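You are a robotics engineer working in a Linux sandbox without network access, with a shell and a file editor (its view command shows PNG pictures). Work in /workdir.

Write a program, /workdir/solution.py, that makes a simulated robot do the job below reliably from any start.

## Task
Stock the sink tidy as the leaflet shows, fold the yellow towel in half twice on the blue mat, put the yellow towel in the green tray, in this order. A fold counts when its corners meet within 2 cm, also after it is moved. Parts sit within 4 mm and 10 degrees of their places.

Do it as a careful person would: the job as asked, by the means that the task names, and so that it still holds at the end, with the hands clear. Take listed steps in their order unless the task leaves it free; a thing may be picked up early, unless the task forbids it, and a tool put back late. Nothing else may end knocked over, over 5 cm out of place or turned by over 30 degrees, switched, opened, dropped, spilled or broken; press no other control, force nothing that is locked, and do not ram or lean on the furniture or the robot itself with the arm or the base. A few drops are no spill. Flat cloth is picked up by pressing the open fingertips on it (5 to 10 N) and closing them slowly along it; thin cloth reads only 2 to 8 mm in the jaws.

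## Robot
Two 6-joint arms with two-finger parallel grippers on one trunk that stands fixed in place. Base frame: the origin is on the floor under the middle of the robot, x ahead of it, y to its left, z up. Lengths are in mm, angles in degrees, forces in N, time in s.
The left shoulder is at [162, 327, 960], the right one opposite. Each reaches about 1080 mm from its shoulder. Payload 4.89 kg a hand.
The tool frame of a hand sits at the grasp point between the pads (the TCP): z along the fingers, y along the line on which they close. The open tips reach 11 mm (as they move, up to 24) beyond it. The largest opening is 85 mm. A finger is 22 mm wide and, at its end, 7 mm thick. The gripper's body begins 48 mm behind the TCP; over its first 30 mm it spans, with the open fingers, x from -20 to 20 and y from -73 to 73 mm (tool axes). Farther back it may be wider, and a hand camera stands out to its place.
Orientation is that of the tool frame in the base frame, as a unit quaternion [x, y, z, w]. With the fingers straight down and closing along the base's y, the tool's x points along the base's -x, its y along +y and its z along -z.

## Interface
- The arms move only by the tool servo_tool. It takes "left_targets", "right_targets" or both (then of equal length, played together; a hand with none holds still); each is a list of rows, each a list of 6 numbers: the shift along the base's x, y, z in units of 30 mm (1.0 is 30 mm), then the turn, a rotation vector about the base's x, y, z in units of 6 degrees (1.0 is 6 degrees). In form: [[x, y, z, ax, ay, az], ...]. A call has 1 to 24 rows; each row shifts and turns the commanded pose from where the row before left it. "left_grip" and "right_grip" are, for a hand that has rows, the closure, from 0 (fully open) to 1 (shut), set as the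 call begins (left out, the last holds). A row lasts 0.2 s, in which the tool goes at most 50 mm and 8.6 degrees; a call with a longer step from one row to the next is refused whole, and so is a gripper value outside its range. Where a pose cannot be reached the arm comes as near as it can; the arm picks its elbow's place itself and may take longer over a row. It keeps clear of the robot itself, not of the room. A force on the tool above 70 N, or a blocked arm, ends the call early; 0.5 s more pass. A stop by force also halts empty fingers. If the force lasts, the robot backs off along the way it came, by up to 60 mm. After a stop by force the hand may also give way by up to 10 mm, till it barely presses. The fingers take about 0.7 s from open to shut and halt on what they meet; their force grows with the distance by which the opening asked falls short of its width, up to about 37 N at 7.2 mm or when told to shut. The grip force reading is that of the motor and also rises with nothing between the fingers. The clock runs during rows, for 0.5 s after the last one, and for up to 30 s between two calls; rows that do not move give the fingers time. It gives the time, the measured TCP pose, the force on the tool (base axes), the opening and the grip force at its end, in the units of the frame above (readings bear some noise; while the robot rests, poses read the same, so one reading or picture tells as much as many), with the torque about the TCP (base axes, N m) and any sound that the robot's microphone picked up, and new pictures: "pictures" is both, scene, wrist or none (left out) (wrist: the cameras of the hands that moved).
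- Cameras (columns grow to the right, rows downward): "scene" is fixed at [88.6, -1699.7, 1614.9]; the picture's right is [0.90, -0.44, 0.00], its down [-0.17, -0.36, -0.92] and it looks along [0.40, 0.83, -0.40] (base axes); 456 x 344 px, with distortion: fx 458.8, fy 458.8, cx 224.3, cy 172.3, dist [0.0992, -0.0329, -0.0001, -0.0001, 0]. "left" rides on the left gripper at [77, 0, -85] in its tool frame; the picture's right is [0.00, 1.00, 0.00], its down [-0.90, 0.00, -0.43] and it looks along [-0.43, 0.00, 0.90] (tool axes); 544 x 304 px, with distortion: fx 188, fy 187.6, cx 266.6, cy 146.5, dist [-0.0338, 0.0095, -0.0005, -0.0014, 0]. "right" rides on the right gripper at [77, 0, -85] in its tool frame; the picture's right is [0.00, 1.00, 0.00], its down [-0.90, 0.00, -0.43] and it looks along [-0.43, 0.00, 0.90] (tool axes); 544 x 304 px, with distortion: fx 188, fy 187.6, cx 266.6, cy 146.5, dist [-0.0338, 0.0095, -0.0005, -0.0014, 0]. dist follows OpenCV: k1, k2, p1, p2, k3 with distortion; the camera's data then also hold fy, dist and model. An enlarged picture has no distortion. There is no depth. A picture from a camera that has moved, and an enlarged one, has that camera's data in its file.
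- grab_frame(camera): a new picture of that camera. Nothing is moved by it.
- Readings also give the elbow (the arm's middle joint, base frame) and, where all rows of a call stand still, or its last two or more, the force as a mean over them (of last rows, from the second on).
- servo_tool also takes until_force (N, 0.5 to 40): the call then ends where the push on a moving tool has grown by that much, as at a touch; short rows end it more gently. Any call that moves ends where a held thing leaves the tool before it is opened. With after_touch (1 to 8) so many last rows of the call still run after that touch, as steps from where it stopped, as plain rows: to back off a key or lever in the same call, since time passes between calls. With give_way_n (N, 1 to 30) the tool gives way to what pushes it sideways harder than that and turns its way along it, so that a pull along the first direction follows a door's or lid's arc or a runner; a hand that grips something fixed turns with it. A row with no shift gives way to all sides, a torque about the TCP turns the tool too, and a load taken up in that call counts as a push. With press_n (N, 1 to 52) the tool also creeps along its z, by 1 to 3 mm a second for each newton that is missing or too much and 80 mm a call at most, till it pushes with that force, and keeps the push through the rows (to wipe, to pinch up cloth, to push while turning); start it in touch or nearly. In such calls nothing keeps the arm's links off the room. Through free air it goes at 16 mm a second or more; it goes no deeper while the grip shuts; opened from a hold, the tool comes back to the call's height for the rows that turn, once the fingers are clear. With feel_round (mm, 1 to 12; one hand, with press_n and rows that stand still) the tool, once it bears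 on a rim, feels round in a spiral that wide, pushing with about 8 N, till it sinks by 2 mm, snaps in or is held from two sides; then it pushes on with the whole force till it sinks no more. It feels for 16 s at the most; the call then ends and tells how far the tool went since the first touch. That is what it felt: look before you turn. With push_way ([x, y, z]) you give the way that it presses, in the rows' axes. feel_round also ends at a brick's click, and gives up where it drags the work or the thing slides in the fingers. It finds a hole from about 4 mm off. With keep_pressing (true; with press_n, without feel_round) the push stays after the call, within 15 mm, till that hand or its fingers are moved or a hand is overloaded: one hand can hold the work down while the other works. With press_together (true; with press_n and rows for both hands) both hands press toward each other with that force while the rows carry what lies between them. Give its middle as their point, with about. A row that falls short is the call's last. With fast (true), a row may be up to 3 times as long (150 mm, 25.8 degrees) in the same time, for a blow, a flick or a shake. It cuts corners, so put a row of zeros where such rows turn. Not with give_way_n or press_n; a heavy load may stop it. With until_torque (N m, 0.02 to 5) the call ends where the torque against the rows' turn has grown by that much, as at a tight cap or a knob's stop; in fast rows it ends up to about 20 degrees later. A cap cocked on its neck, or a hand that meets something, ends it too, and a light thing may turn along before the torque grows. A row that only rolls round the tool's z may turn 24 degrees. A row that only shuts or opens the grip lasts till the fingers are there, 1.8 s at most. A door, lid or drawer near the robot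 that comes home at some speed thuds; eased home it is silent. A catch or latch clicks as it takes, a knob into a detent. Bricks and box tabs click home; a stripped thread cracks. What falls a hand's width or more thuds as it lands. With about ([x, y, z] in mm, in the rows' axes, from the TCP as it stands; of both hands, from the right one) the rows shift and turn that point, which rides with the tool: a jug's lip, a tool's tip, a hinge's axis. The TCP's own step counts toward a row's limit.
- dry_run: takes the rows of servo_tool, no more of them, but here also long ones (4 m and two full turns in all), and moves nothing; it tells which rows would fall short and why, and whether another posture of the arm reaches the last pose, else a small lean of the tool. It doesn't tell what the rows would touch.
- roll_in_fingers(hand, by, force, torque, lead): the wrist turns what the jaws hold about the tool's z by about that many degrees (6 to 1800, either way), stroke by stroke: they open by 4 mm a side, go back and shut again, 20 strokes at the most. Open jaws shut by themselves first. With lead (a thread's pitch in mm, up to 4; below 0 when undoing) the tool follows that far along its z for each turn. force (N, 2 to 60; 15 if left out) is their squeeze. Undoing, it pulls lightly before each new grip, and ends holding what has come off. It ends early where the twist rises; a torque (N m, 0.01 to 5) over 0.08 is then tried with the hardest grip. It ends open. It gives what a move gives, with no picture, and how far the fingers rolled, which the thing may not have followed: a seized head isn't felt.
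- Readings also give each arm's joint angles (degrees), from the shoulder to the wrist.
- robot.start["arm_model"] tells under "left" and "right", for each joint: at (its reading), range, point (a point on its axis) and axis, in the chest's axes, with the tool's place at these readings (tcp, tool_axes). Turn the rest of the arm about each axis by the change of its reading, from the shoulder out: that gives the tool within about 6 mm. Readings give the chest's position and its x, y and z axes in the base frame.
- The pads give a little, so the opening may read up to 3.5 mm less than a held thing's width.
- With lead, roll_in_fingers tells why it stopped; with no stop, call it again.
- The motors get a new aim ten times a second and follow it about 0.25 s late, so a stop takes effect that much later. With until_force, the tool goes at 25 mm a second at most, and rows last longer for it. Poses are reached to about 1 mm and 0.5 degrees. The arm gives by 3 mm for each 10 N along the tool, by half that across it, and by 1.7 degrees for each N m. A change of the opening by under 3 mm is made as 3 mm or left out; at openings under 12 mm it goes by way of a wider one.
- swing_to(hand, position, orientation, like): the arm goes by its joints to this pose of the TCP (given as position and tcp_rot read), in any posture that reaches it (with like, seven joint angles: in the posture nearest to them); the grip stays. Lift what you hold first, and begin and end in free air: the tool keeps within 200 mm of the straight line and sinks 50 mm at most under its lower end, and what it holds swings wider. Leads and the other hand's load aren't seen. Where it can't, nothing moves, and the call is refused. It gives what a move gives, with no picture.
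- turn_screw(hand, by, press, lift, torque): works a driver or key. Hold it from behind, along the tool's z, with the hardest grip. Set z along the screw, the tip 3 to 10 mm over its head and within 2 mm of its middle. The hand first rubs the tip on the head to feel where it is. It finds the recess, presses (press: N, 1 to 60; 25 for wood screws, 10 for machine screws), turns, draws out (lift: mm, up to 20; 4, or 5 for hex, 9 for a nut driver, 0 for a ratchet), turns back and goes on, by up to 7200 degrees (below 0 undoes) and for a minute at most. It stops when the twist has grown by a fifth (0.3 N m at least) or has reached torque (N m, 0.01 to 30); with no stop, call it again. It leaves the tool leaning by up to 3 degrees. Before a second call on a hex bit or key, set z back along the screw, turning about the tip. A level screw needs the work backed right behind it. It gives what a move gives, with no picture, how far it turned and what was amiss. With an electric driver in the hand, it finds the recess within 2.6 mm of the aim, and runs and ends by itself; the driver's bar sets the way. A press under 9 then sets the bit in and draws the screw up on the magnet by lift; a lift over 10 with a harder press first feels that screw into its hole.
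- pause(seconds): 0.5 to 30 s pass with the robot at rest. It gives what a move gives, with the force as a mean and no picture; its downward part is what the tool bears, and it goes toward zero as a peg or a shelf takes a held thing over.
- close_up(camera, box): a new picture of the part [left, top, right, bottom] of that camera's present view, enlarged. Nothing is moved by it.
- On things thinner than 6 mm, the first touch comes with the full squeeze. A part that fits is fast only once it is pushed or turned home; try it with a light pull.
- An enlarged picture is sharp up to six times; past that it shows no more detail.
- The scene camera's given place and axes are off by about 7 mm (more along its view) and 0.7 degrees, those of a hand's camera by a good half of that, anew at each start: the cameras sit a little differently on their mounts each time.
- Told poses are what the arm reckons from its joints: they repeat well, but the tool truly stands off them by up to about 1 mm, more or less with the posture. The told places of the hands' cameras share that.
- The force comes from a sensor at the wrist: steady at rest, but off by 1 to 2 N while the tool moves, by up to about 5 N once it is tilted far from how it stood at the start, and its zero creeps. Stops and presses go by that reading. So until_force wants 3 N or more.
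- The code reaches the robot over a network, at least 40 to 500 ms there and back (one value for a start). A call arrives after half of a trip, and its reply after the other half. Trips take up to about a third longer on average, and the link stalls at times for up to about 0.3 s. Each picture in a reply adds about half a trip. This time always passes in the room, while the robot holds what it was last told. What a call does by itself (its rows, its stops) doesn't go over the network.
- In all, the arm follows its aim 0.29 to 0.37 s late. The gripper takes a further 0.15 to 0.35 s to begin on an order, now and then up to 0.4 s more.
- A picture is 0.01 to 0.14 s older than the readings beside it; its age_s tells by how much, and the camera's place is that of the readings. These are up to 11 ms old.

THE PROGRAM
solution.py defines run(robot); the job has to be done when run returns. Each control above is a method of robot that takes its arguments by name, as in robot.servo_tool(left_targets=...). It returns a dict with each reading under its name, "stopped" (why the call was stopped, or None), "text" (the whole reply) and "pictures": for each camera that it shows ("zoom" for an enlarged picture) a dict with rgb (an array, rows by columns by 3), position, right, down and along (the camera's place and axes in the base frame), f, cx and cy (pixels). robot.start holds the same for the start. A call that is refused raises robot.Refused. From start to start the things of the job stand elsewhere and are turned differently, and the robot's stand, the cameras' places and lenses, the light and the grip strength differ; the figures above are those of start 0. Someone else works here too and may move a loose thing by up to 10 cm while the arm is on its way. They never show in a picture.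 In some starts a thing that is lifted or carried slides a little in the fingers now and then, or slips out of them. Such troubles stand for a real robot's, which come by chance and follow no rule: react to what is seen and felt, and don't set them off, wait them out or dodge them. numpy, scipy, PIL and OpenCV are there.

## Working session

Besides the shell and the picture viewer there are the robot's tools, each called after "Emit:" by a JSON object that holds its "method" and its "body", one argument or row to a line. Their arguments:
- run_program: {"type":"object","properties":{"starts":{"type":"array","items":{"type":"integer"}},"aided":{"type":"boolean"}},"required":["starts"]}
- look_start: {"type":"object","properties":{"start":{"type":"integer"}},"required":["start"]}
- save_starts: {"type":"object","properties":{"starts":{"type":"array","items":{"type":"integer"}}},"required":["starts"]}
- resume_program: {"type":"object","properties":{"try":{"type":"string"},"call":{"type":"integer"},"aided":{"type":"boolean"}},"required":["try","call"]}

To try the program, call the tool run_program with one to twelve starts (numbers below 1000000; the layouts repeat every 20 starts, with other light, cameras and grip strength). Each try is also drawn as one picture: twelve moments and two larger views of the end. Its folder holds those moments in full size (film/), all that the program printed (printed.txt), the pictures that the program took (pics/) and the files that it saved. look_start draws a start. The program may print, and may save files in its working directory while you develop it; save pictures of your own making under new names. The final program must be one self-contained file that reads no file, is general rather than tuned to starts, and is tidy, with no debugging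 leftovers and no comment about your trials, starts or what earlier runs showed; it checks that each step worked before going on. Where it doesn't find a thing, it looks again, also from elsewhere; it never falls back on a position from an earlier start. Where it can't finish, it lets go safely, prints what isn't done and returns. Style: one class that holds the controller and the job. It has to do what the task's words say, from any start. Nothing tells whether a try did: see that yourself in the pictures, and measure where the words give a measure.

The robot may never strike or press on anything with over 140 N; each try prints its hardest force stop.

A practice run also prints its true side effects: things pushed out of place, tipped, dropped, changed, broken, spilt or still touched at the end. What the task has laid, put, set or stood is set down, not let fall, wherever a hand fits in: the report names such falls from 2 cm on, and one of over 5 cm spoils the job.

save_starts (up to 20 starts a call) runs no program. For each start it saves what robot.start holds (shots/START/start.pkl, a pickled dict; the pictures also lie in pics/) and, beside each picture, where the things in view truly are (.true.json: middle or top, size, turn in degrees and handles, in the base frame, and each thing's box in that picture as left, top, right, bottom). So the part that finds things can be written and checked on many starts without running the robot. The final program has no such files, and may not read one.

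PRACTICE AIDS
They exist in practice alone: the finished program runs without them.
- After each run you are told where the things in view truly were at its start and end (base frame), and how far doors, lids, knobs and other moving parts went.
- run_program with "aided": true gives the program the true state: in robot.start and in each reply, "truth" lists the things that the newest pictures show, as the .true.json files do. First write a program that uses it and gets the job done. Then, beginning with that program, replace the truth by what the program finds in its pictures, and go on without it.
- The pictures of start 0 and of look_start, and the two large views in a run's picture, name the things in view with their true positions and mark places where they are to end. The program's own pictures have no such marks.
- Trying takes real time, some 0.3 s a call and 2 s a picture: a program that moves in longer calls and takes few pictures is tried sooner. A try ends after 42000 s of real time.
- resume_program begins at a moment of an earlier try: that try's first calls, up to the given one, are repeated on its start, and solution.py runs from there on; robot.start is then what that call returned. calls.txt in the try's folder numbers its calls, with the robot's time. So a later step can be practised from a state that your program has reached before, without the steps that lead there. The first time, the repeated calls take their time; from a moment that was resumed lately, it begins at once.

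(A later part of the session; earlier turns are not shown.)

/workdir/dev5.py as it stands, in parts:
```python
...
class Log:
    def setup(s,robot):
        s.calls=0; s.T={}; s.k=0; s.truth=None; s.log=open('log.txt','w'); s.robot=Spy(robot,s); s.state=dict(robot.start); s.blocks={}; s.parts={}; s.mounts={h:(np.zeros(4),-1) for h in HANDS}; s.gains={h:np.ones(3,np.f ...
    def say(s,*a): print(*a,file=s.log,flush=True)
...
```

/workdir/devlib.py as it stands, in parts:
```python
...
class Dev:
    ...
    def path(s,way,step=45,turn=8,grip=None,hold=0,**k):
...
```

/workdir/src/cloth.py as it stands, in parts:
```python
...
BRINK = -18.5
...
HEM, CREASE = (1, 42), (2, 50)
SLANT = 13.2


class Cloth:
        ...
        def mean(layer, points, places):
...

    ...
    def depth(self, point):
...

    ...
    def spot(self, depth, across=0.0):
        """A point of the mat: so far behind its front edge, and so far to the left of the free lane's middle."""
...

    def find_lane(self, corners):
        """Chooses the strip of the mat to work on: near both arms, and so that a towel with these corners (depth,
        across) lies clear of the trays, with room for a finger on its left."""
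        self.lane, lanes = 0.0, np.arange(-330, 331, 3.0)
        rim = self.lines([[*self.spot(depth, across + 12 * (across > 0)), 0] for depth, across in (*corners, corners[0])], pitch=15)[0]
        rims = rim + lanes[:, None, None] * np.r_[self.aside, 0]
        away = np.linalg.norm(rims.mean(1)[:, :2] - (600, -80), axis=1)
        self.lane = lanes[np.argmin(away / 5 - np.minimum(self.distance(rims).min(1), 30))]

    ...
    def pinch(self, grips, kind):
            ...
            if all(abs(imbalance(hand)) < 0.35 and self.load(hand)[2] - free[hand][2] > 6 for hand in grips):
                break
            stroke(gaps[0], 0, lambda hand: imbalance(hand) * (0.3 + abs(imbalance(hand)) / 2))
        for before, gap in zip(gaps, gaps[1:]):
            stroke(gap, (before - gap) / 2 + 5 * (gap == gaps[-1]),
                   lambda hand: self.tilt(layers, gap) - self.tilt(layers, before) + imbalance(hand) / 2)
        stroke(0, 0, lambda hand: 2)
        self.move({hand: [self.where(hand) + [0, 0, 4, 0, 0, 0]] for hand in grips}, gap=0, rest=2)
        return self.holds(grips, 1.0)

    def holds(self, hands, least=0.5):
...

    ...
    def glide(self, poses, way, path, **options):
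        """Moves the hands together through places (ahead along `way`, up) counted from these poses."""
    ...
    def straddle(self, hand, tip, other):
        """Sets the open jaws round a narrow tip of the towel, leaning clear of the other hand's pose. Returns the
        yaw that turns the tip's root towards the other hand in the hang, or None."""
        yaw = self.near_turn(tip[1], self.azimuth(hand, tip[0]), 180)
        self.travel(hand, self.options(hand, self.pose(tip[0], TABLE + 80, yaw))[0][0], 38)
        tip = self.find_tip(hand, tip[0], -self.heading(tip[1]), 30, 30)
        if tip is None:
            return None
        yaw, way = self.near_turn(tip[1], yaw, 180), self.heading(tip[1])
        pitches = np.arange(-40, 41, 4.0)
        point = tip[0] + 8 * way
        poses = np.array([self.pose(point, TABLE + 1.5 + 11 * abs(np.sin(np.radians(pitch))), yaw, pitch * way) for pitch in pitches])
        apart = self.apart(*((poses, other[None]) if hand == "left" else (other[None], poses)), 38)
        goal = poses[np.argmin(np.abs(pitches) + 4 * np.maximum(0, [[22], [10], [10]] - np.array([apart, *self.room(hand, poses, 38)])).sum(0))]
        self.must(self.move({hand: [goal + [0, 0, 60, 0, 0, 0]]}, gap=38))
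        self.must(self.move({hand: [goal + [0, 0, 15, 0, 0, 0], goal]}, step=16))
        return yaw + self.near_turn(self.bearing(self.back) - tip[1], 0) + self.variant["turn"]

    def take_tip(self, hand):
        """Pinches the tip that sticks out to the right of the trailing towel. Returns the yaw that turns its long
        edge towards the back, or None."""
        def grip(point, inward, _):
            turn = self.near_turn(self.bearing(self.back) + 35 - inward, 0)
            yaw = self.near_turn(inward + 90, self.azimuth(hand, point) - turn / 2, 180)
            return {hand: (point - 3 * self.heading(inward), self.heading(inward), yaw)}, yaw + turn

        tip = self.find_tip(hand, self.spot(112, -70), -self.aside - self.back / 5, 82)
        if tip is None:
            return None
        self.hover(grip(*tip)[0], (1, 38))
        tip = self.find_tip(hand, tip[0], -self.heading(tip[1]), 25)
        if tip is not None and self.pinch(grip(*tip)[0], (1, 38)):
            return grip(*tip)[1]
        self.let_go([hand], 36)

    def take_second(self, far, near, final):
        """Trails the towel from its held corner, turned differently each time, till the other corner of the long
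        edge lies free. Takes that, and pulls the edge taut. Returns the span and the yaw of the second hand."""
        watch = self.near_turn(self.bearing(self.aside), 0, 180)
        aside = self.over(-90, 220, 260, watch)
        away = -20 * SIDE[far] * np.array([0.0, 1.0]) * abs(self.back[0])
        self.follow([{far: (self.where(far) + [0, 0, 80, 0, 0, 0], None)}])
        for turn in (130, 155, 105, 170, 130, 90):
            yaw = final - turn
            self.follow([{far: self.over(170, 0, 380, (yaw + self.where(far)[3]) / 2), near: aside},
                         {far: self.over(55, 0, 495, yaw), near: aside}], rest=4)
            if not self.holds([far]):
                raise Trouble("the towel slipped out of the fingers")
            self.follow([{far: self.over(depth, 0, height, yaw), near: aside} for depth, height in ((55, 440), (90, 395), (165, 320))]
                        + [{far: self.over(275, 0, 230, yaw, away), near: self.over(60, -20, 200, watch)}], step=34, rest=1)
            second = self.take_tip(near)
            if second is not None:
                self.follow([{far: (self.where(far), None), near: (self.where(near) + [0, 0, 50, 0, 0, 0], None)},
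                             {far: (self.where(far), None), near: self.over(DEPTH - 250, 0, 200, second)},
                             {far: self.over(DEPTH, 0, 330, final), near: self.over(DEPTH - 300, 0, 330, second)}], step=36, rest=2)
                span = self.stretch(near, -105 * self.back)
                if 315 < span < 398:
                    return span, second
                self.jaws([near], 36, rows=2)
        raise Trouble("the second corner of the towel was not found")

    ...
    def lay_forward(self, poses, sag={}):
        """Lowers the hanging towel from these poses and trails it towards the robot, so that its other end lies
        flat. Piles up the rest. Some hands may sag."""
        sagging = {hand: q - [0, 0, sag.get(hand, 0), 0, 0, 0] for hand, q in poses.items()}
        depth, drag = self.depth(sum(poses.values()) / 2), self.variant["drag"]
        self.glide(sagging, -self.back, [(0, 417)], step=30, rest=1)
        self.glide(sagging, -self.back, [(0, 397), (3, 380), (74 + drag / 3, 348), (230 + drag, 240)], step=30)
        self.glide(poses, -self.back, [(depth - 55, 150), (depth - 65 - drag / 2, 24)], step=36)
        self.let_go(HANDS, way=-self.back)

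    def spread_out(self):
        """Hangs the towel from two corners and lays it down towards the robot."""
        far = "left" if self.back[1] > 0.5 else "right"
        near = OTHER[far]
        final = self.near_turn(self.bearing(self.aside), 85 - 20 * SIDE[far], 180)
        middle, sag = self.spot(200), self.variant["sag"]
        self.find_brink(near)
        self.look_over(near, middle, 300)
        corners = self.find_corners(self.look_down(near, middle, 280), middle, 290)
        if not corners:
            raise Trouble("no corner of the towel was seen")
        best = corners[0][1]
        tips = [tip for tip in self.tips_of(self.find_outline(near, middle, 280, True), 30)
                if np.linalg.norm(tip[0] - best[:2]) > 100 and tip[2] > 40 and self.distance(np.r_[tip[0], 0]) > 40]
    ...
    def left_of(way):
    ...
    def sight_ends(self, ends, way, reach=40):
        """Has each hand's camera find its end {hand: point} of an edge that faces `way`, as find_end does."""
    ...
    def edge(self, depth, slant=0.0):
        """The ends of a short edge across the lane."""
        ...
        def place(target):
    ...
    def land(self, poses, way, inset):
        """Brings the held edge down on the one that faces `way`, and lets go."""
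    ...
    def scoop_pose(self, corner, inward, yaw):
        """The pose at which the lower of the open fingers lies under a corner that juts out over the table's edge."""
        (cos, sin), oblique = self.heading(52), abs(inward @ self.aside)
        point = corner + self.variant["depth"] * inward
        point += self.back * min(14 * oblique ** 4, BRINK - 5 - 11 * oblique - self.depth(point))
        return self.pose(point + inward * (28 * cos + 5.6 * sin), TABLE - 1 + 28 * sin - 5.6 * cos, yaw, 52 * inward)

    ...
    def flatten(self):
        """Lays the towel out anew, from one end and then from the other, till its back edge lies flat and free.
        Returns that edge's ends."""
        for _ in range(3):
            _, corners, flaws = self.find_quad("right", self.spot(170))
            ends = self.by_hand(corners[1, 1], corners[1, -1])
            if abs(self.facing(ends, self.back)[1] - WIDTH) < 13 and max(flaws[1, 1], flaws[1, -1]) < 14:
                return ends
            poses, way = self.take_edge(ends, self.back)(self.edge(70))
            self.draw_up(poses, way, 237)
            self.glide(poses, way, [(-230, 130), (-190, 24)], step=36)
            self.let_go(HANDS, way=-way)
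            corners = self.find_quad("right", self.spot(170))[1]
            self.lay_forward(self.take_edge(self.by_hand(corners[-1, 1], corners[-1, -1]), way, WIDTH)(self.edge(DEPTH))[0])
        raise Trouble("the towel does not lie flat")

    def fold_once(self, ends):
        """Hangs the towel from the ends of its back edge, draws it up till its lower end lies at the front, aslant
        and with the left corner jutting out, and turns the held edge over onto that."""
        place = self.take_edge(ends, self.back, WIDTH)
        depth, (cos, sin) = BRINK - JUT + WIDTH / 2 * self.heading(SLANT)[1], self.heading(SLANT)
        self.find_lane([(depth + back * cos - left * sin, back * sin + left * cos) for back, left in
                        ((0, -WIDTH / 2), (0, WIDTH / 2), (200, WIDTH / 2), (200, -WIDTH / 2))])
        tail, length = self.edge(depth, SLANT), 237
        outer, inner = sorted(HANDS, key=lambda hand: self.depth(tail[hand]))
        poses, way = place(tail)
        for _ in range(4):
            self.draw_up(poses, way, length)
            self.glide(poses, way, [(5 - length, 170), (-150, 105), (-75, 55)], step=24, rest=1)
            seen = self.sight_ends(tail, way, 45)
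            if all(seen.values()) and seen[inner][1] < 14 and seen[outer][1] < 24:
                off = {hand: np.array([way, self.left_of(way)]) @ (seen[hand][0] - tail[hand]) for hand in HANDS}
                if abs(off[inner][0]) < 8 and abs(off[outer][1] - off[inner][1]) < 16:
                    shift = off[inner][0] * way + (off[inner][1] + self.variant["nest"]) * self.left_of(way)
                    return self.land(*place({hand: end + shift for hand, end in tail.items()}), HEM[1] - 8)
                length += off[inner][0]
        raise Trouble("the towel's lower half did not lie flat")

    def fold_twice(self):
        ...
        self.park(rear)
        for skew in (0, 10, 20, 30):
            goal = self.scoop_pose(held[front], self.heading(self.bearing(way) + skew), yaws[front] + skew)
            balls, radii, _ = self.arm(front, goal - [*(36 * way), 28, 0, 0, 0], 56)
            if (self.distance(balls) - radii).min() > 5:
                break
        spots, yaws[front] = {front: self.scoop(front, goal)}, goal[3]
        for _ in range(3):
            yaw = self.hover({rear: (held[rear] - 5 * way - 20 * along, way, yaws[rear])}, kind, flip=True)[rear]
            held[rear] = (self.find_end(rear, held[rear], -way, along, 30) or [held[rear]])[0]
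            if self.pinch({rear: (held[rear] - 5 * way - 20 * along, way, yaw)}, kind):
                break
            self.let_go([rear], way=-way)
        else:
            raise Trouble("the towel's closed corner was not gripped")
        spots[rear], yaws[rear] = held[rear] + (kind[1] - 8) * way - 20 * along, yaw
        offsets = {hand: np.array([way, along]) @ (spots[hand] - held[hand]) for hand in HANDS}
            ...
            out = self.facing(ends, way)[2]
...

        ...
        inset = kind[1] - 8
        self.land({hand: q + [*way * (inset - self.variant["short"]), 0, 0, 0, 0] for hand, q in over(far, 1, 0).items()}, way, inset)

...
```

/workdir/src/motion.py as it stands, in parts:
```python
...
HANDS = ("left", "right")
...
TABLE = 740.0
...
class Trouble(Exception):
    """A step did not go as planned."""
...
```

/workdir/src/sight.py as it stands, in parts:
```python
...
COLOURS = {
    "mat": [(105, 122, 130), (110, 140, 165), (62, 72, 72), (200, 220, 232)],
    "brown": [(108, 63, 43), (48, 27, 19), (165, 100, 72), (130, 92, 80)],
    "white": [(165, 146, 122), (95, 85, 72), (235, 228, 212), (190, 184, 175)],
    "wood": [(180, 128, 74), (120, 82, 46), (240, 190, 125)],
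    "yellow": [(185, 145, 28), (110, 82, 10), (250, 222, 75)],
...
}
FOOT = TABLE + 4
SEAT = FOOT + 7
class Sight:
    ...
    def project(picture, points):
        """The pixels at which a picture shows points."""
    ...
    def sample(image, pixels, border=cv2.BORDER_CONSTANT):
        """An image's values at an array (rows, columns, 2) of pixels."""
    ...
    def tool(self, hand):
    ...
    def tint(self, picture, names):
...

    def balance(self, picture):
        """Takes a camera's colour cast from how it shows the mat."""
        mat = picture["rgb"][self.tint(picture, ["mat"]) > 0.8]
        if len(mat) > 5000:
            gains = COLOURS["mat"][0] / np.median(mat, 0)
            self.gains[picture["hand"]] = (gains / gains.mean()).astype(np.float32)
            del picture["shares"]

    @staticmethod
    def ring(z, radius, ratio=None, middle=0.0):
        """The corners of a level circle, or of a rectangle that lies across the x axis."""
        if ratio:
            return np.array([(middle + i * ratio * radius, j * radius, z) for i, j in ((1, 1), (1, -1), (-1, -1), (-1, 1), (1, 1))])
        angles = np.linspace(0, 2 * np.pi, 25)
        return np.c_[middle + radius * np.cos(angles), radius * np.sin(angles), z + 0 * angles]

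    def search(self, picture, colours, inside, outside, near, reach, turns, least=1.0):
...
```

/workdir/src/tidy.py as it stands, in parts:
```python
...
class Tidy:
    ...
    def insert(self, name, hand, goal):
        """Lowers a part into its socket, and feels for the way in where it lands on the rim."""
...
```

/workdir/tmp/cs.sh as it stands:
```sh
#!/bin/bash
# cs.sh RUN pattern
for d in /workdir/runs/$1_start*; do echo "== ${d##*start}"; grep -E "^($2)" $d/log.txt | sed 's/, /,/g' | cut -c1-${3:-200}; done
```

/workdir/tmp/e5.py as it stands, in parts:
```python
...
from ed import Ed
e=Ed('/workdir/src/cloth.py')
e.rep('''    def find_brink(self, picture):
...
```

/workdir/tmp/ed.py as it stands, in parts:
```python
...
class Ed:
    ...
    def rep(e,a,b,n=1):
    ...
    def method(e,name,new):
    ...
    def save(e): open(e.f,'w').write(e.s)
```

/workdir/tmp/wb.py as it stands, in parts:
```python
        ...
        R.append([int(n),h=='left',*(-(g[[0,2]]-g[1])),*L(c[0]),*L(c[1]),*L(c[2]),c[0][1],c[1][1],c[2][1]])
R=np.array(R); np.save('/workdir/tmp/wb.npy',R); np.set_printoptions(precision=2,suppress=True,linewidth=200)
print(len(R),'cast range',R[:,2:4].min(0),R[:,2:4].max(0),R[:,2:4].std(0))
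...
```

```bash
cd /workdir; cp src/cloth.py tmp/cloth_M5.py; cat > tmp/e1.py <<'E'
import sys; sys.path.insert(0,'/workdir/tmp')
from ed import Ed
Ed('/workdir/src/sight.py').method('balance','''
    def balance(self, picture):
        """Takes a camera's colour cast from how it shows the open fingers, and then more finely from the mat."""
        def match(colour, pixels):
            gains = colour / np.median(pixels.reshape(-1, 3) + 0.1, 0)
            self.gains[picture["hand"]] = (gains / gains.mean()).astype(np.float32)
            picture.pop("shares", None)

        if picture["hand"] not in self.gains:
            rot, tcp = self.tool(picture["hand"])
            pads = [rot.apply([(11.4, side * 45.7, z) for z in range(-20, 5)]) + tcp for side in (1, -1)]
            match(FINGER, self.sample(picture["rgb"], self.project(picture, pads)))
        mat = picture["rgb"][self.tint(picture, ["mat"]) > 0.8]
        if len(mat) > 5000:
            match(COLOURS["mat"][0], mat)
''').rep('FOOT = TABLE + 4','FINGER = (77, 70, 63)\nFOOT = TABLE + 4').save()
e=Ed('/workdir/src/cloth.py')
e.rep('''        depth, drag = self.depth(sum(poses.values()) / 2), self.variant["drag"]
''','''        depth = self.depth(sum(poses.values()) / 2)
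''').rep('(74 + drag / 3, 348), (230 + drag, 240)','(79, 348), (245, 240)').rep('depth - 65 - drag / 2','depth - 72')
e.rep('middle, sag = self.spot(200), self.variant["sag"]','middle, sag = self.spot(200), 45').rep(' + self.variant["turn"]',' - 45')
e.rep('self.variant["depth"]','20').rep('self.variant["nest"]','3').rep('way * (inset - self.variant["short"])','way * inset')
e.method('take_tip','').method('take_second','')
e.method('draw_up','''
    def draw_up(self, poses, way):
        """Hangs the held towel down before the table, and draws it up over the edge till its lower end lies flat
        at these poses."""
        brink = np.mean([self.depth(q) for q in poses.values()]) - BRINK
        clear = max(self.depth(q) for q in poses.values()) + 70
        self.glide(poses, way, [(clear - 150, 260), (clear - 50, 375), (clear, 380)], step=36, rest=3)
        self.glide(poses, way, [(clear, 290), (clear - 60, 275), (brink - 135, 235), (brink - 220, 160), (brink - 268, 70),
                                (-DRAW, 45)], step=30)
''')
e.rep('''            self.draw_up(poses, way, 237)
            self.glide(poses, way, [(-230, 130), (-190, 24)], step=36)
''','''            self.draw_up(poses, way)
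            self.glide(poses, way, [(-270, 70), (-190, 24)], step=36)
''')
e.rep('''        tail, length = self.edge(depth, SLANT), 237
''','''        tail, more = self.edge(depth, SLANT), -np.inf
''')
e.rep('''        for _ in range(4):
            self.draw_up(poses, way, length)
            self.glide(poses, way, [(5 - length, 170), (-150, 105), (-75, 55)], step=24, rest=1)
            seen = self.sight_ends(tail, way, 45)
            if all(seen.values()) and seen[inner][1] < 14 and seen[outer][1] < 24:
                off = {hand: np.array([way, self.left_of(way)]) @ (seen[hand][0] - tail[hand]) for hand in HANDS}
                if abs(off[inner][0]) < 8 and abs(off[outer][1] - off[inner][1]) < 16:
                    shift = off[inner][0] * way + (off[inner][1] + 3) * self.left_of(way)
                    return self.land(*place({hand: end + shift for hand, end in tail.items()}), HEM[1] - 8)
                length += off[inner][0]
        raise Trouble("the towel's lower half did not lie flat")
''','''        arch, extra = [(-300, 115), (-232, 165), (-150, 105), (-75, 55)], 0
        for _ in range(6):
            if more < 0:
                self.draw_up({hand: q - [*way * extra, 0, 0, 0, 0] for hand, q in poses.items()}, way)
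            else:
                self.glide(poses, way, [*arch[-2::-1], (-DRAW - extra, 45)], step=26)
            self.glide(poses, way, arch, step=26, rest=1)
            seen = self.sight_ends(tail, way, 45)
            off = {hand: np.array([way, self.left_of(way)]) @ (end[0] - tail[hand]) for hand, end in seen.items() if end and end[1] < 16}
            more = off[inner][0] if inner in off else -1
            if inner in off and abs(more) < 7:
                shift = more * way + (off[inner][1] + 3) * self.left_of(way)
                return self.land(*place({hand: end + shift for hand, end in tail.items()}), HEM[1] - 8)
            extra += more if inner in off else 0
        raise Trouble("the towel's lower half did not lie flat")
''')
e.rep('SLANT = 13.2','SLANT = 13.2\nDRAW = 345.0')
e.save()
E
python3 tmp/e1.py; sed -i 's/s.gains={h:np.ones(3,np.float32) for h in HANDS}/s.gains={}/' dev5.py; cat tmp/ed.py; grep -n "def fold_once" -A32 src/cloth.py; tmp/cs.sh 061 'END fold_once' 200 | head -60
```

```text
import re
class Ed:
    def __init__(e,f): e.f=f; e.s=open(f).read()
    def rep(e,a,b,n=1):
        assert e.s.count(a)==n,(e.s.count(a),a); e.s=e.s.replace(a,b); return e
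    def method(e,name,new):
        m=re.search(r'    def '+name+r'\(.*?(?=\n    (?:def |@static)|\Z)',e.s,re.S); e.s=e.s[:m.start()]+new.strip('\n')+'\n'+e.s[m.end():]; return e
    def save(e): open(e.f,'w').write(e.s)
523:    def fold_once(self, ends):
524-        """Hangs the towel from the ends of its back edge, draws it up till its lower end lies at the front, aslant
525-        and with the left corner jutting out, and turns the held edge over onto that."""
526-        place = self.take_edge(ends, self.back, WIDTH)
527-        depth, (cos, sin) = BRINK - JUT + WIDTH / 2 * self.heading(SLANT)[1], self.heading(SLANT)
528-        self.find_lane([(depth + back * cos - left * sin, back * sin + left * cos) for back, left in
529-                        ((0, -WIDTH / 2), (0, WIDTH / 2), (200, WIDTH / 2), (200, -WIDTH / 2))])
530-        tail, more = self.edge(depth, SLANT), -np.inf
531-        outer, inner = sorted(HANDS, key=lambda hand: self.depth(tail[hand]))
532-        poses, way = place(tail)
533-        arch, extra = [(-300, 115), (-232, 165), (-150, 105), (-75, 55)], 0
534-        for _ in range(6):
535-            if more < 0:
536-                self.draw_up({hand: q - [*way * extra, 0, 0, 0, 0] for hand, q in poses.items()}, way)
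537-            else:
538-                self.glide(poses, way, [*arch[-2::-1], (-DRAW - extra, 45)], step=26)
539-            self.glide(poses, way, arch, step=26, rest=1)
540-            seen = self.sight_ends(tail, way, 45)
541-            off = {hand: np.array([way, self.left_of(way)]) @ (end[0] - tail[hand]) for hand, end in seen.items() if end and end[1] < 16}
542-            more = off[inner][0] if inner in off else -1
543-            if inner in off and abs(more) < 7:
544-                shift = more * way + (off[inner][1] + 3) * self.left_of(way)
545-                return self.land(*place({hand: end + shift for hand, end in tail.items()}), HEM[1] - 8)
546-            extra += more if inner in off else 0
547-        raise Trouble("the towel's lower half did not lie flat")
548-
549-    def fold_twice(self):
550-        """Turns one half of the doubled towel over onto the other: one hand scoops up the open corner, and the
551-        other pinches the closed one."""
552-        kind = CREASE
553-        front = "right" if self.back[1] > 0.5 else "left"
554-        rear = OTHER[front]
555-        corners = self.jut_out(rear, self.spot(60, 20), 1, 18)
== 280
END fold_once l False [(0,[23,-2,-87])]
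END fold_once r ([-19,-143],9) [(1,[-21,-4,-24])]
END fold_once l False [(0,[22,-2,-85])]
END fold_once r ([-20,-143],9) [(1,[-20,-4,-23])]
END fold_once l False [(0,[22,-2,-86])]
END fold_once r ([-20,-143],9) [(1,[-20,-5,-23])]
END fold_once l False [(0,[23,-3,-86])]
END fold_once r ([-22,-145],11) [(1,[-20,-3,-20])]
== 281
END fold_once l False [(0,[16,-1,-83])]
END fold_once r ([-15,-139],6) [(1,[-24,-5,-25])]
END fold_once l False [(0,[16,-1,-83])]
END fold_once r ([-15,-140],8) [(1,[-25,-4,-23])]
END fold_once l False [(0,[16,-2,-84])]
END fold_once r ([-16,-141],7) [(1,[-24,-4,-24])]
END fold_once l False [(0,[15,-2,-83])]
END fold_once r ([-15,-141],8) [(1,[-25,-4,-22])]
== 282
END fold_once l False [(0,[15,1,-82])]
END fold_once r ([-15,-136],6) [(1,[-19,-6,-28])]
END fold_once l False [(0,[14,3,-81])]
END fold_once r ([-14,-135],7) [(1,[-19,-6,-29])]
END fold_once l False [(0,[14,3,-81])]
END fold_once r ([-15,-136],5) [(1,[-19,-5,-28])]
END fold_once l False [(0,[15,2,-81])]
END fold_once r ([-14,-137],6) [(1,[-20,-6,-27])]
== 283
END fold_once l ([-35,156],9) [(0,[0,-12,-63])]
END fold_once r ([-21,-144],4) [(1,[2,3,8])]
END fold_once l ([-16,155],2) [(0,[0,1,0])]
END fold_once r False [(1,[46,12,10])]
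END fold_once l ([-17,155],1) [(0,[0,0,0])]
END fold_once r False [(1,[46,11,11])]
END fold_once l ([-17,155],2) [(0,[1,0,0])]
END fold_once r False [(1,[44,11,11])]
== 285
END fold_once l False [(0,[7,-5,-82])]
END fold_once r ([-19,-144],16) [(1,[-24,0,-15])]
END fold_once l False [(0,[6,-5,-81])]
END fold_once r ([-15,-145],39) [(1,[-30,2,-11])]
END fold_once l False [(0,[7,-4,-81])]
END fold_once r ([-20,-145],18) [(1,[-24,2,-13])]
END fold_once l False [(0,[7,-4,-81])]
END fold_once r ([-20,-145],17) [(1,[-24,1,-14])]
== 286
END fold_once l ([-33,154],12) [(0,[3,-16,-84])]
END fold_once r ([-19,-143],19) [(1,[-27,0,-15])]
END fold_once l ([-33,155],12) [(0,[3,-15,-84])]
END fold_once r ([-23,-144],19) [(1,[-24,1,-11])]
END fold_once l ([-26,156],13) [(0,[-4,-17,-83])]
END fold_once r ([-21,-143],19) [(1,[-26,1,-12])]
END fold_once l ([-33,155],13) [(0,[1,-15,-83])]
END fold_once r ([-21,-143],20) [(1,[-26,1,-12])]
== 287
END fold_once l False [(0,[-3,1,-39])]
END fold_once r ([-7,-142],5) [(1,[3,0,8])]
END fold_once l False [(0,[5,-1,-43])]
END fold_once r ([-4,-144],4) [(1,[3,-1,8])]
END fold_once l False [(0,[7,-1,-43])]
```

```bash
cd /workdir; grep -h "^PINCH (2" runs/05[5-9]_start*/log.txt runs/06*_start*/log.txt | cut -c1-120 | head -30; grep -h "^PINCH (1, 42" runs/06*_start*/log.txt | cut -c1-150 | head -8; cat tmp/ln.py; grep -E "^(LANE|QUAD|END fold_twice|   press|SHOT|PINCH)" runs/061_start291/log.txt | tail -22 | cut -c1-220
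```

```text
PINCH (2, 65) {'l': ([33, 100, 1], [0, 0, -7], 13.3), 'r': ([181, 101, 4], [0, -16, -6], 5.8)} t 135.1 call 21
PINCH (2, 50) {'r': ([142, 126, 1], [12, 2, -7], 7.2)} t 173.4 call 41
PINCH (2, 50) {'r': ([121, 113, 2], [27, 3, -6], 7.3)} t 219.3 call 120
PINCH (2, 50) {'l': ([55, 82, 5], [117, 14, -20], 2.4)} t 170.3 call 103
PINCH (2, 50) {'r': ([132, 147, 2], [15, 1, -1], 1.3)} t 241.1 call 110
PINCH (1, 42) {'l': ([197, 159, 1], [-82, -6, -1], 2.4), 'r': ([238, -94, 1], [98, -5, 0], 2.8)} t 88.9 call 54
PINCH (1, 42) {'l': ([187, 114, 1], [-76, -5, -1], 0.0), 'r': ([241, -105, 0], [103, -5, -1], 2.4)} t 103.7 call 58
PINCH (1, 42) {'l': ([170, 116, 1], [-77, -5, -1], 0.8), 'r': ([222, -103, 0], [103, -5, -1], 2.4)} t 131.8 call 76
PINCH (1, 42) {'l': ([165, 104, 1], [-76, -5, -2], 4.0), 'r': ([217, -102, 0], [104, -5, -1], 2.8)} t 158.9 call 93
PINCH (1, 42) {'l': ([193, 160, 0], [-83, -5, -1], 3.6), 'r': ([226, -92, 2], [97, -5, 0], 2.3)} t 105.1 call 62
PINCH (1, 42) {'l': ([171, 159, 0], [4, -4, -5], 2.9), 'r': ([192, -96, 0], [4, 0, -5], 2.3)} t 84.6 call 53
PINCH (1, 42) {'l': ([169, 158, 1], [-78, -6, 3], 2.9), 'r': ([222, -89, 0], [102, -5, -1], 2.9)} t 86.0 call 53
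PINCH (1, 42) {'l': ([145, 153, 1], [16, 1, -5], 3.6), 'r': ([215, -94, 1], [16, 1, -4], 2.3)} t 85.2 call 53
import sys; sys.path.insert(0,'/workdir/tmp')
from fake3 import *
T=[]
for n in range(20):
    d=F(n); d.lane=0
    c,s=d.heading(12.4); A=np.array([[c,s],[-s,c]])
    half=np.array([(0,-145),(0,145),(200,145),(200,-145),(0,-145)])@A+[-21,0]
    lay=np.array([(0,-148),(0,148),(260,148),(260,-148),(0,-148)])
    out=[]; im=np.zeros((260,450,3),np.uint8)
    px=lambda P: np.int32([[225-((p-d.origin)@d.aside)/2,225-((p-d.origin)@d.back)/2] for p in P])
    cv2.polylines(im,[px([d.spot(a,b) for a,b in((0,-485),(0,485),(425,485),(425,-485))])],True,(90,90,90))
    for k,(ce,an,sz,top) in d.blocks.items():
        if isinstance(k,str): cv2.polylines(im,[px([ce+d.heading(an)*i*sz[0]/2+d.heading(an+90)*j*sz[1]/2 for i,j in((1,1),(1,-1),(-1,-1),(-1,1))])],True,(0,255,0) if 'green' in k else (60,120,200))
    for P,col in ((lay,(0,160,160)),(half,(0,255,255))):
        R=d.lines(P,pitch=10)[0]; L=np.arange(-200,200,2.)
        f=[d.distance(np.array([[*d.spot(a,b+l),742] for a,b in R])).min() for l in L]; k=np.argmax(f); out.append((int(L[k]),round(f[k])))
        cv2.polylines(im,[px([d.spot(a,b+L[k]) for a,b in P])],True,col)
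    print(n,out); cv2.putText(im,str(n),(3,12),0,.45,(255,255,255)); T.append(im)
cv2.imwrite('/workdir/tmp/m.png',np.vstack([np.hstack(T[i:i+4]) for i in range(0,20,4)]))
   press 135.2 [[-0.6, 1.2, 42.9, 11.0, 0.8], [-1.0, 1.5, 42.4, 11.5, 0.8]]
   press 137.0 [[-0.6, 1.6, 42.4, 9.8, 0.3], [-1.1, 1.6, 42.4, 10.8, 0.8]]
   press 138.8 [[-0.6, 1.6, 42.4, 9.9, 0.1], [-1.0, 1.9, 42.4, 8.8, 0.2]]
   press 141.5 [[0.8, 2.0, 28.3, 10.8, 0.4], [0.4, 2.3, 27.6, 8.8, 0.3]]
   press 143.8 [[1.1, 2.7, 17.2, 9.7, -0.1], [0.6, 3.1, 16.1, 8.9, 0.7]]
   press 146.3 [[1.6, 5.2, 3.1, 10.3, 0.5], [0.7, 5.8, 2.3, 9.4, 0.8]]
PINCH (1, 42) {'l': ([200, 115, 1], [90, -5, 0], 3.1), 'r': ([198, -145, 0], [-91, -6, 0], 2.3)} t 148.2 call 71
LANE [760, -149]
QUAD jut_out [[140, 188, 1], [214, -102, 2], [-56, 138, 13], [13, -158, 3]]
SHOT scoop [[-44, 129, 41], [13, -143, 0], [14, -147, 9], [-39, 128, 41]] [('l', 0, [3, 1, -41]), ('l', 3, [-2, 0, -39])] 2.9 [-33, 98, 17] t 209.2 call 94
END fold_twice r ([141, 192], 1) []
   press 221.9 [[3.5, 1.7, 51.2, 9.3, -1.2]]
   press 223.8 [[2.9, 0.8, 51.2, 9.1, -1.2]]
   press 225.7 [[2.5, -0.2, 51.2, 9.2, -1.2]]
   press 227.5 [[2.0, -1.1, 51.2, 8.6, -1.2]]
   press 229.3 [[1.5, -2.4, 51.2, 8.3, -1.2]]
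   press 231.1 [[0.9, -3.3, 50.7, 9.3, -1.2]]
   press 233.0 [[0.5, -2.8, 37.7, 8.6, 0.4]]
   press 235.0 [[1.3, -2.3, 29.1, 9.7, -0.2]]
   press 237.4 [[2.1, -0.4, 16.1, 10.9, -0.3]]
   press 239.2 [[2.1, 1.5, 1.3, 9.6, 0.8]]
PINCH (2, 50) {'r': ([132, 147, 2], [15, 1, -1], 1.3)} t 241.1 call 110
```

```bash
cd /workdir; grep -E "^(SHEET|QUAD|END)" runs/061_start291/log.txt | tail -12 | cut -c1-220; ls runs/061_start291/*.pkl | tail -5; python3 tmp/ln.py | tr '\n' ' '
```

```text
SHEET spread_out [[164, 17, 2], [328, 28, 1], [293, -61, 26], [122, -139, 0]] 0.25 d12,d03 99 162 spread 265 t 25.6 call 17
SHEET find_quad [[74, 146, 7], [119, -137, 1], [235, -161, 0], [224, 126, 12]] 0.53 d12,d03 118 151 spread 347 t 117.1 call 56
QUAD flatten [[236, 125, 9], [229, -168, 4], [32, 143, 11], [0, -152, 12]]
END take_edge l ([234, 133], 7) [(3, [-11, -7, 12])]
END take_edge r ([232, -163], 1) [(2, [2, 2, 0])]
END fold_once l ([-24, 145], 11) [(0, [-14, -5, -81])]
END fold_once r ([-14, -142], 4) [(1, [-16, -4, -24])]
END fold_once l ([-48, 145], 14) [(0, [-2, -2, -21])]
END fold_once r ([13, -143], 2) [(1, [0, 0, 0])]
SHEET find_quad [[-50, 143, -21], [13, -143, 0], [14, -147, 9], [-48, 131, -16]] 0.51 d12,d03 10 13 spread 298 t 192.4 call 88
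QUAD jut_out [[140, 188, 1], [214, -102, 2], [-56, 138, 13], [13, -158, 3]]
END fold_twice r ([141, 192], 1) []
runs/061_start291/020_fold_oncer.pkl
runs/061_start291/021_fold_oncel.pkl
runs/061_start291/022_fold_oncer.pkl
runs/061_start291/023_find_quadr.pkl
runs/061_start291/025_fold_twicer.pkl
0 [(28, 40), (-22, 59)] 1 [(32, 49), (-16, 63)] 2 [(52, 42), (38, 43)] 3 [(24, 56), (-30, 75)] 4 [(8, 64), (-20, 60)] 5 [(54, 28), (24, 27)] 6 [(40, 33), (18, 26)] 7 [(26, 50), (-24, 69)] 8 [(-12, 81), (-62, 97)] 9 [(-16, 100), (-40, 96)] 10 [(-12, 91), (-32, 80)] 11 [(46, 14), (24, 10)] 12 [(32, 31), (-2, 39)] 13 [(60, 23), (34, 19)] 14 [(-10, 76), (-44, 80)] 15 [(64, 6), (32, 17)] 16 [(28, 38), (2, 39)] 17 [(24, 42), (-8, 49)] 18 [(26, 57), (-4, 55)] 19 [(-8, 77), (-44, 82)] 
```

View /workdir/tmp/m.png

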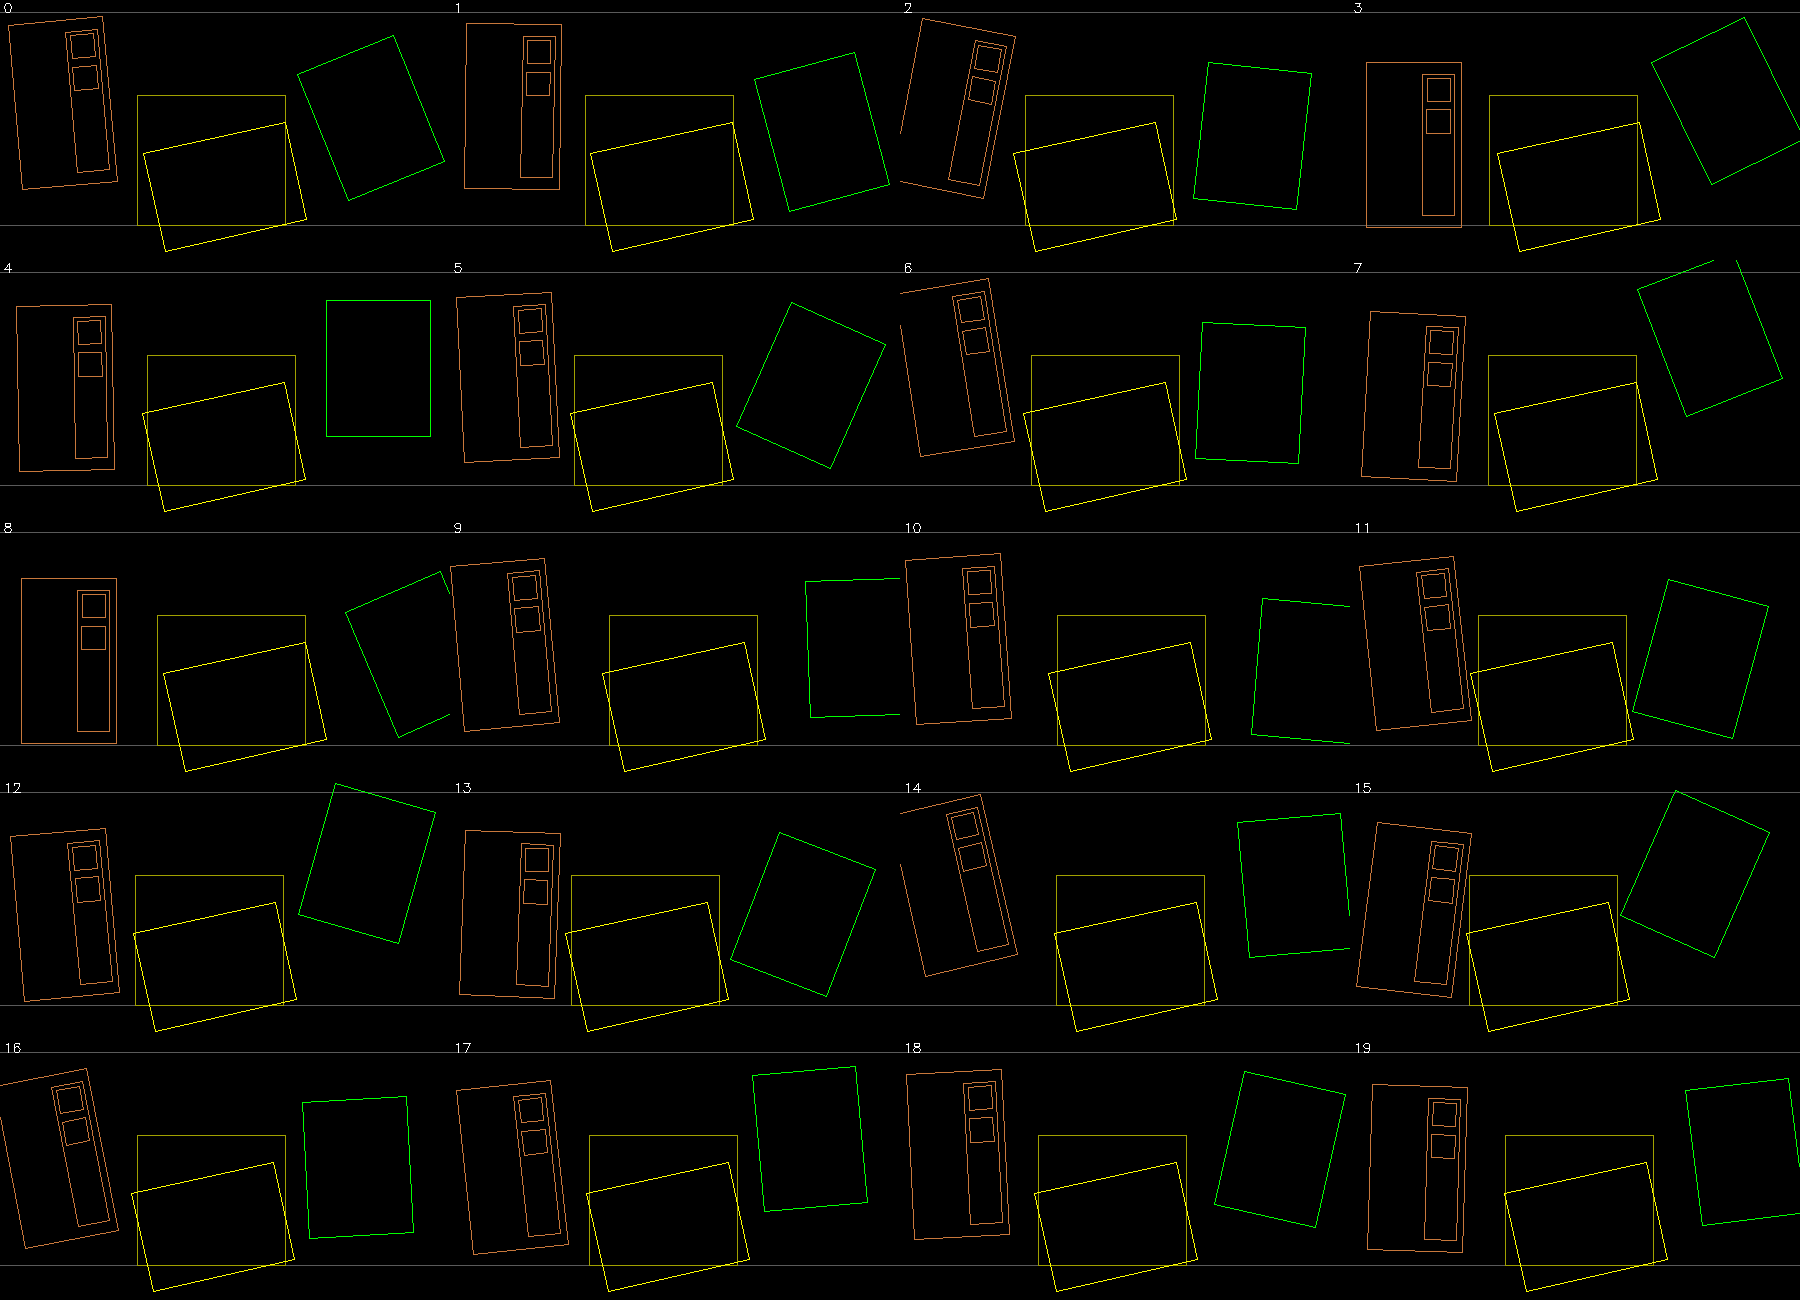

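```bash
cd /workdir; cat > tmp/e1.py <<'E'
import sys; sys.path.insert(0,'/workdir/tmp')
from ed import Ed
e=Ed('/workdir/src/cloth.py')
e.rep('across + 12 * (across > 0)','across + 19 * (across > 0)').rep('(self.edge(70))','(self.edge(28))')
e.rep('held[rear] - 5 * way - 20 * along','held[rear] - 4 * way - 20 * along',2)
e.rep('return self.holds(grips, 1.0)','return self.holds(grips, layers)')
e.save()
E
python3 tmp/e1.py; python3 tmp/fake3.py 0,3,11,15 2>&1 | tail -20; for n in 200 209 211 216 203; do echo == $n; grep -E "part|tidy|SEATED|TOOK|FAIL| pic|!" runs/036_start$n/log.txt | awk '{printf "%s | ", $0} END{print ""}' | sed 's/  */ /g; s/, /,/g; s/ call [0-9]*//g' | tail -c 1500; done
```

```text
Traceback (most recent call last):
  File "/workdir/tmp/fake3.py", line 75, in <module>
    n,var=map(int,(a+':0').split(':')[:2]); d=F(n,var); d.fold_towel()
    ^^^^^
ValueError: invalid literal for int() with base 10: '0,3,11,15'
== 200
2] score 0.76 0.37 | TOOK stopper (0,0) 14.0 20.4 | pic 016_putl | pic 017_seatedl | part stopper [0.3,0.7,0.4] score 0.76 0.51 | SEATED stopper True [-0.9,1.1] [751.0,783.0] 0 t 81.0 | pic 018_takel | part block None score 0.08 0.34 | pic 019_calibratel | pic 020_overviewl | tidy [-1.1,1.3,0.0] score 0.86 0.41 | part block [0.6,0.2,0.7] score 0.85 0.43 | part soap [-0.4,0.9,0.5] score 0.64 0.7 | pic 021_takel | part block [2.1,0.3,0.3] score 0.94 0.28 | TOOK block (0,0) 38.8 5.2 | pic 022_putl | ! 107.5 stopped in row 7 (left hand): the force on the tool changed by as much [] | pic 023_seatedl | part block [1.7,0.3,-0.2] score 0.9 0.41 | SEATED block True [-2.3,-0.2] [751.0,793.0] 0 t 110.5 | pic 024_takel | part soap None score 0.47 0.13 | pic 025_calibratel | pic 026_overviewl | tidy [-1.4,1.6,0.3] score 0.83 0.39 | part soap [-0.4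,0.9,0.0] score 0.67 0.56 | pic 027_takel | part soap None score 0.46 0.2 | pic 028_calibratel | pic 029_overviewl | tidy [-1.7,1.1,0.1] score 0.83 0.39 | part soap [-0.8,0.7,0.2] score 0.61 0.58 | pic 030_takel | part soap [-0.0,1.6,-0.1] score 0.5 0.21 | TOOK soap (0,0) 47.9 20.6 | pic 031_putl | ! 146.2 stopped in row 8 (left hand): the force on the tool changed by as much [] | pic 032_seatedl | part soap [3.6,-0.7,-0.5] score 0.73 0.43 | SEATED soap True [-1.4,0.1] [751.0,791.0] 0 t 149.0 | pic 033_calibratel | pic 034_spread_outl | pic 035_spread_outl | pic 036_take_otherl | pic 037_take_firstr | pic 038_take_firstr | pic 039_take_firstr | 
== 209
 pic 001_calibratel | pic 002_surveyl | pic 003_calibrater | pic 004_surveyr | pic 005_surveyl | pic 006_surveyr | pic 007_calibratel | pic 008_overviewl | tidy [-2.9,0.2,0.5] score 0.9 0.31 | part bottle [-2.0,-0.4,0.5] score 0.59 0.3 | part brush [-1.9,-0.0,0.5] score 0.79 0.38 | part stopper [-1.9,0.4,0.5] score 0.39 0.39 | part block [0.3,1.1,-0.6] score 0.8 0.32 | part soap None score 0.3 0.17 | pic 009_calibratel | pic 010_overviewl | tidy [-3.3,0.5,0.5] score 0.88 0.31 | part bottle [-2.5,-0.4,0.5] score 0.63 0.31 | part brush [-2.8,0.3,0.5] score 0.73 0.38 | part stopper [-3.0,0.6,0.5] score 0.39 0.36 | part block [-0.2,1.1,-1.3] score 0.76 0.31 | part soap None score 0.27 0.16 | pic 011_calibratel | pic 012_overviewl | tidy [-3.3,0.8,0.4] score 0.94 0.31 | part bottle [-2.4,-0.1,0.4] score 0.46 0.36 | part brush [-2.3,0.5,0.4] score 0.94 0.37 | part stopper [-2.4,0.9,0.4] score 0.41 0.41 | part block [-0.6,0.4,0.4] score 0.78 0.38 | part soap None score 0.31 0.12 | try: j.survey(); j.stock_tidy() | File "/workdir/src/tidy.py",line 160,in stock_tidy | File "/workdir/src/tidy.py",line 37,in overview | raise Trouble("the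 tidy or one of its parts was not found") | motion.Trouble: the tidy or one of its parts was not found | pic 013_calibratel | pic 014_spread_outl | pic 015_spread_outl | pic 016_take_otherl | pic 017_take_firstr | ! 58.9 stopped in row 2 (right hand): the held thing left the tool; the comma [] | 
== 211
per [-1.3,-0.2,-0.3] score 0.72 0.34 | TOOK stopper (0,0) 14.0 18.8 | pic 019_putl | ! 95.0 stopped in row 9 (left hand): the force on the tool changed by as much [] | pic 020_seatedl | part stopper [-0.6,-0.6,0.2] score 0.76 0.53 | SEATED stopper True [-0.9,0.4] [751.0,783.0] 0 t 97.7 | pic 021_takel | part block [0.7,-0.4,1.5] score 0.89 0.28 | TOOK block (0,0) 39.2 6.0 | pic 022_putl | ! 114.2 stopped in row 9 (left hand): the force on the tool changed by as much [] | pic 023_seatedl | part block [1.2,-0.3,3.0] score 0.92 0.37 | SEATED block True [-2.3,0.9] [751.0,793.0] 0 t 117.3 | pic 024_takel | part soap None score 0.39 0.16 | pic 025_calibratel | pic 026_overviewl | tidy [-0.9,-0.8,-0.5] score 0.84 0.4 | part soap [0.2,-0.1,-0.4] score 0.61 0.56 | pic 027_takel | part soap None score 0.47 0.14 | pic 028_calibratel | pic 029_overviewl | tidy [-0.9,-1.0,-0.4] score 0.84 0.41 | part soap [0.3,-0.5,-0.4] score 0.62 0.58 | pic 030_takel | part soap None score 0.47 0.15 | pic 031_calibratel | pic 032_overviewl | tidy [-0.6,-0.8,-0.4] score 0.84 0.39 | part soap [0.4,-0.2,-0.0] score 0.61 0.55 | pic 033_takel | part soap None score 0.48 0.16 | try: j.survey(); j.stock_tidy() | File "/workdir/src/tidy.py",line 174,in stock_tidy | raise Trouble(f"the {name} is not in the tidy") | motion.Trouble: the soap is not in the tidy | pic 034_calibratel | pic 035_spread_outl | pic 036_spread_outl | pic 037_take_otherl | pic 038_take_firstr | pic 039_take_firstr | pic 040_take_firstr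 | 
== 216
 0.51 | SEATED stopper True [-0.3,-0.7] [751.0,783.0] 0 t 86.7 | pic 018_takel | part block [-0.2,-0.6,-0.5] score 0.96 0.28 | TOOK block (0,0) 39.3 6.8 | pic 019_putl | ! 101.0 stopped in row 5 (left hand): the force on the tool changed by as much [] | ! 106.0 stopped in row 3 (left hand): it sank and bears again,or is held from ['the left tool went since the first touch: [2.3,0.5,-5.8]'] | pic 020_seatedl | part block None score 0.33 0.32 | SEATED block False [4.0,0.5] [751.0,803.0] 28 t 109.0 | pic 021_calibratel | pic 022_overviewl | tidy [-1.9,-1.6,-0.8] score 0.83 0.36 | part block [10.5,-3.8,2.5] score 0.64 0.31 | part soap [-0.5,-1.5,-0.6] score 0.84 0.59 | pic 023_takel | part block None score 0.34 0.2 | pic 024_calibratel | pic 025_overviewl | tidy [-1.9,-1.8,-0.8] score 0.82 0.36 | part block [9.8,-4.0,3.7] score 0.65 0.3 | part soap [-0.3,-1.7,-0.4] score 0.85 0.58 | pic 026_takel | part block None score 0.38 0.24 | pic 027_calibratel | pic 028_overviewl | tidy [-2.0,-1.6,-0.8] score 0.82 0.36 | part block [10.3,-4.0,2.1] score 0.65 0.3 | part soap [-0.0,-1.4,-0.6] score 0.86 0.57 | pic 029_takel | part block None score 0.39 0.22 | try: j.survey(); j.stock_tidy() | File "/workdir/src/tidy.py",line 174,in stock_tidy | raise Trouble(f"the {name} is not in the tidy") | motion.Trouble: the block is not in the tidy | pic 030_calibratel | pic 031_spread_outl | pic 032_spread_outl | pic 033_take_otherl | pic 034_take_firstr | pic 035_take_firstr | pic 036_take_firstr | 
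== 203
3.0] score 0.53 0.06 | pic 025_calibrater | pic 026_overviewr | tidy [-1.9,-1.6,0.1] score 0.88 0.35 | part bottle None score 0.36 0.05 | part brush [-1.6,-1.8,0.1] score 0.83 0.42 | part stopper [-1.3,-1.9,0.1] score 0.66 0.51 | part block [-0.3,-1.4,-1.6] score 0.82 0.37 | part soap [-1.5,-1.6,-0.2] score 0.81 0.64 | pic 027_calibrater | pic 028_overviewr | tidy [-2.0,-1.9,0.1] score 0.87 0.33 | part bottle None score 0.35 0.04 | part brush [-1.6,-2.1,0.1] score 0.75 0.45 | part stopper [-2.0,-2.2,0.1] score 0.59 0.47 | part block [0.4,-1.4,-1.4] score 0.76 0.26 | part soap [-1.3,-1.3,-1.2] score 0.74 0.62 | pic 029_calibrater | pic 030_overviewr | tidy [-1.9,-2.0,0.1] score 0.91 0.35 | part bottle [-13.9,-22.2,-16.9] score 0.45 0.12 | part brush [-1.3,-2.5,0.1] score 0.95 0.42 | part stopper [-1.6,-2.1,0.1] score 0.71 0.51 | part block [-0.8,-1.7,0.2] score 0.8 0.43 | part soap [-1.8,-2.1,-0.1] score 0.82 0.68 | pic 031_taker | part bottle [-22.2,-10.6,-16.9] score 0.46 0.05 | pic 032_taker | part bottle [-25.2,-9.3,-16.9] score 0.46 0.04 | try: j.survey(); j.stock_tidy() | File "/workdir/src/tidy.py",line 174,in stock_tidy | raise Trouble(f"the {name} is not in the tidy") | motion.Trouble: the bottle is not in the tidy | pic 033_calibrater | pic 034_spread_outr | pic 035_spread_outr | pic 036_take_otherr | pic 037_take_firstl | pic 038_take_tipr | pic 039_take_tipr | ! 186.7 stopped in row 19 (right hand): the force on the tool changed by as mu [] | pic 042_take_edger | 
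```

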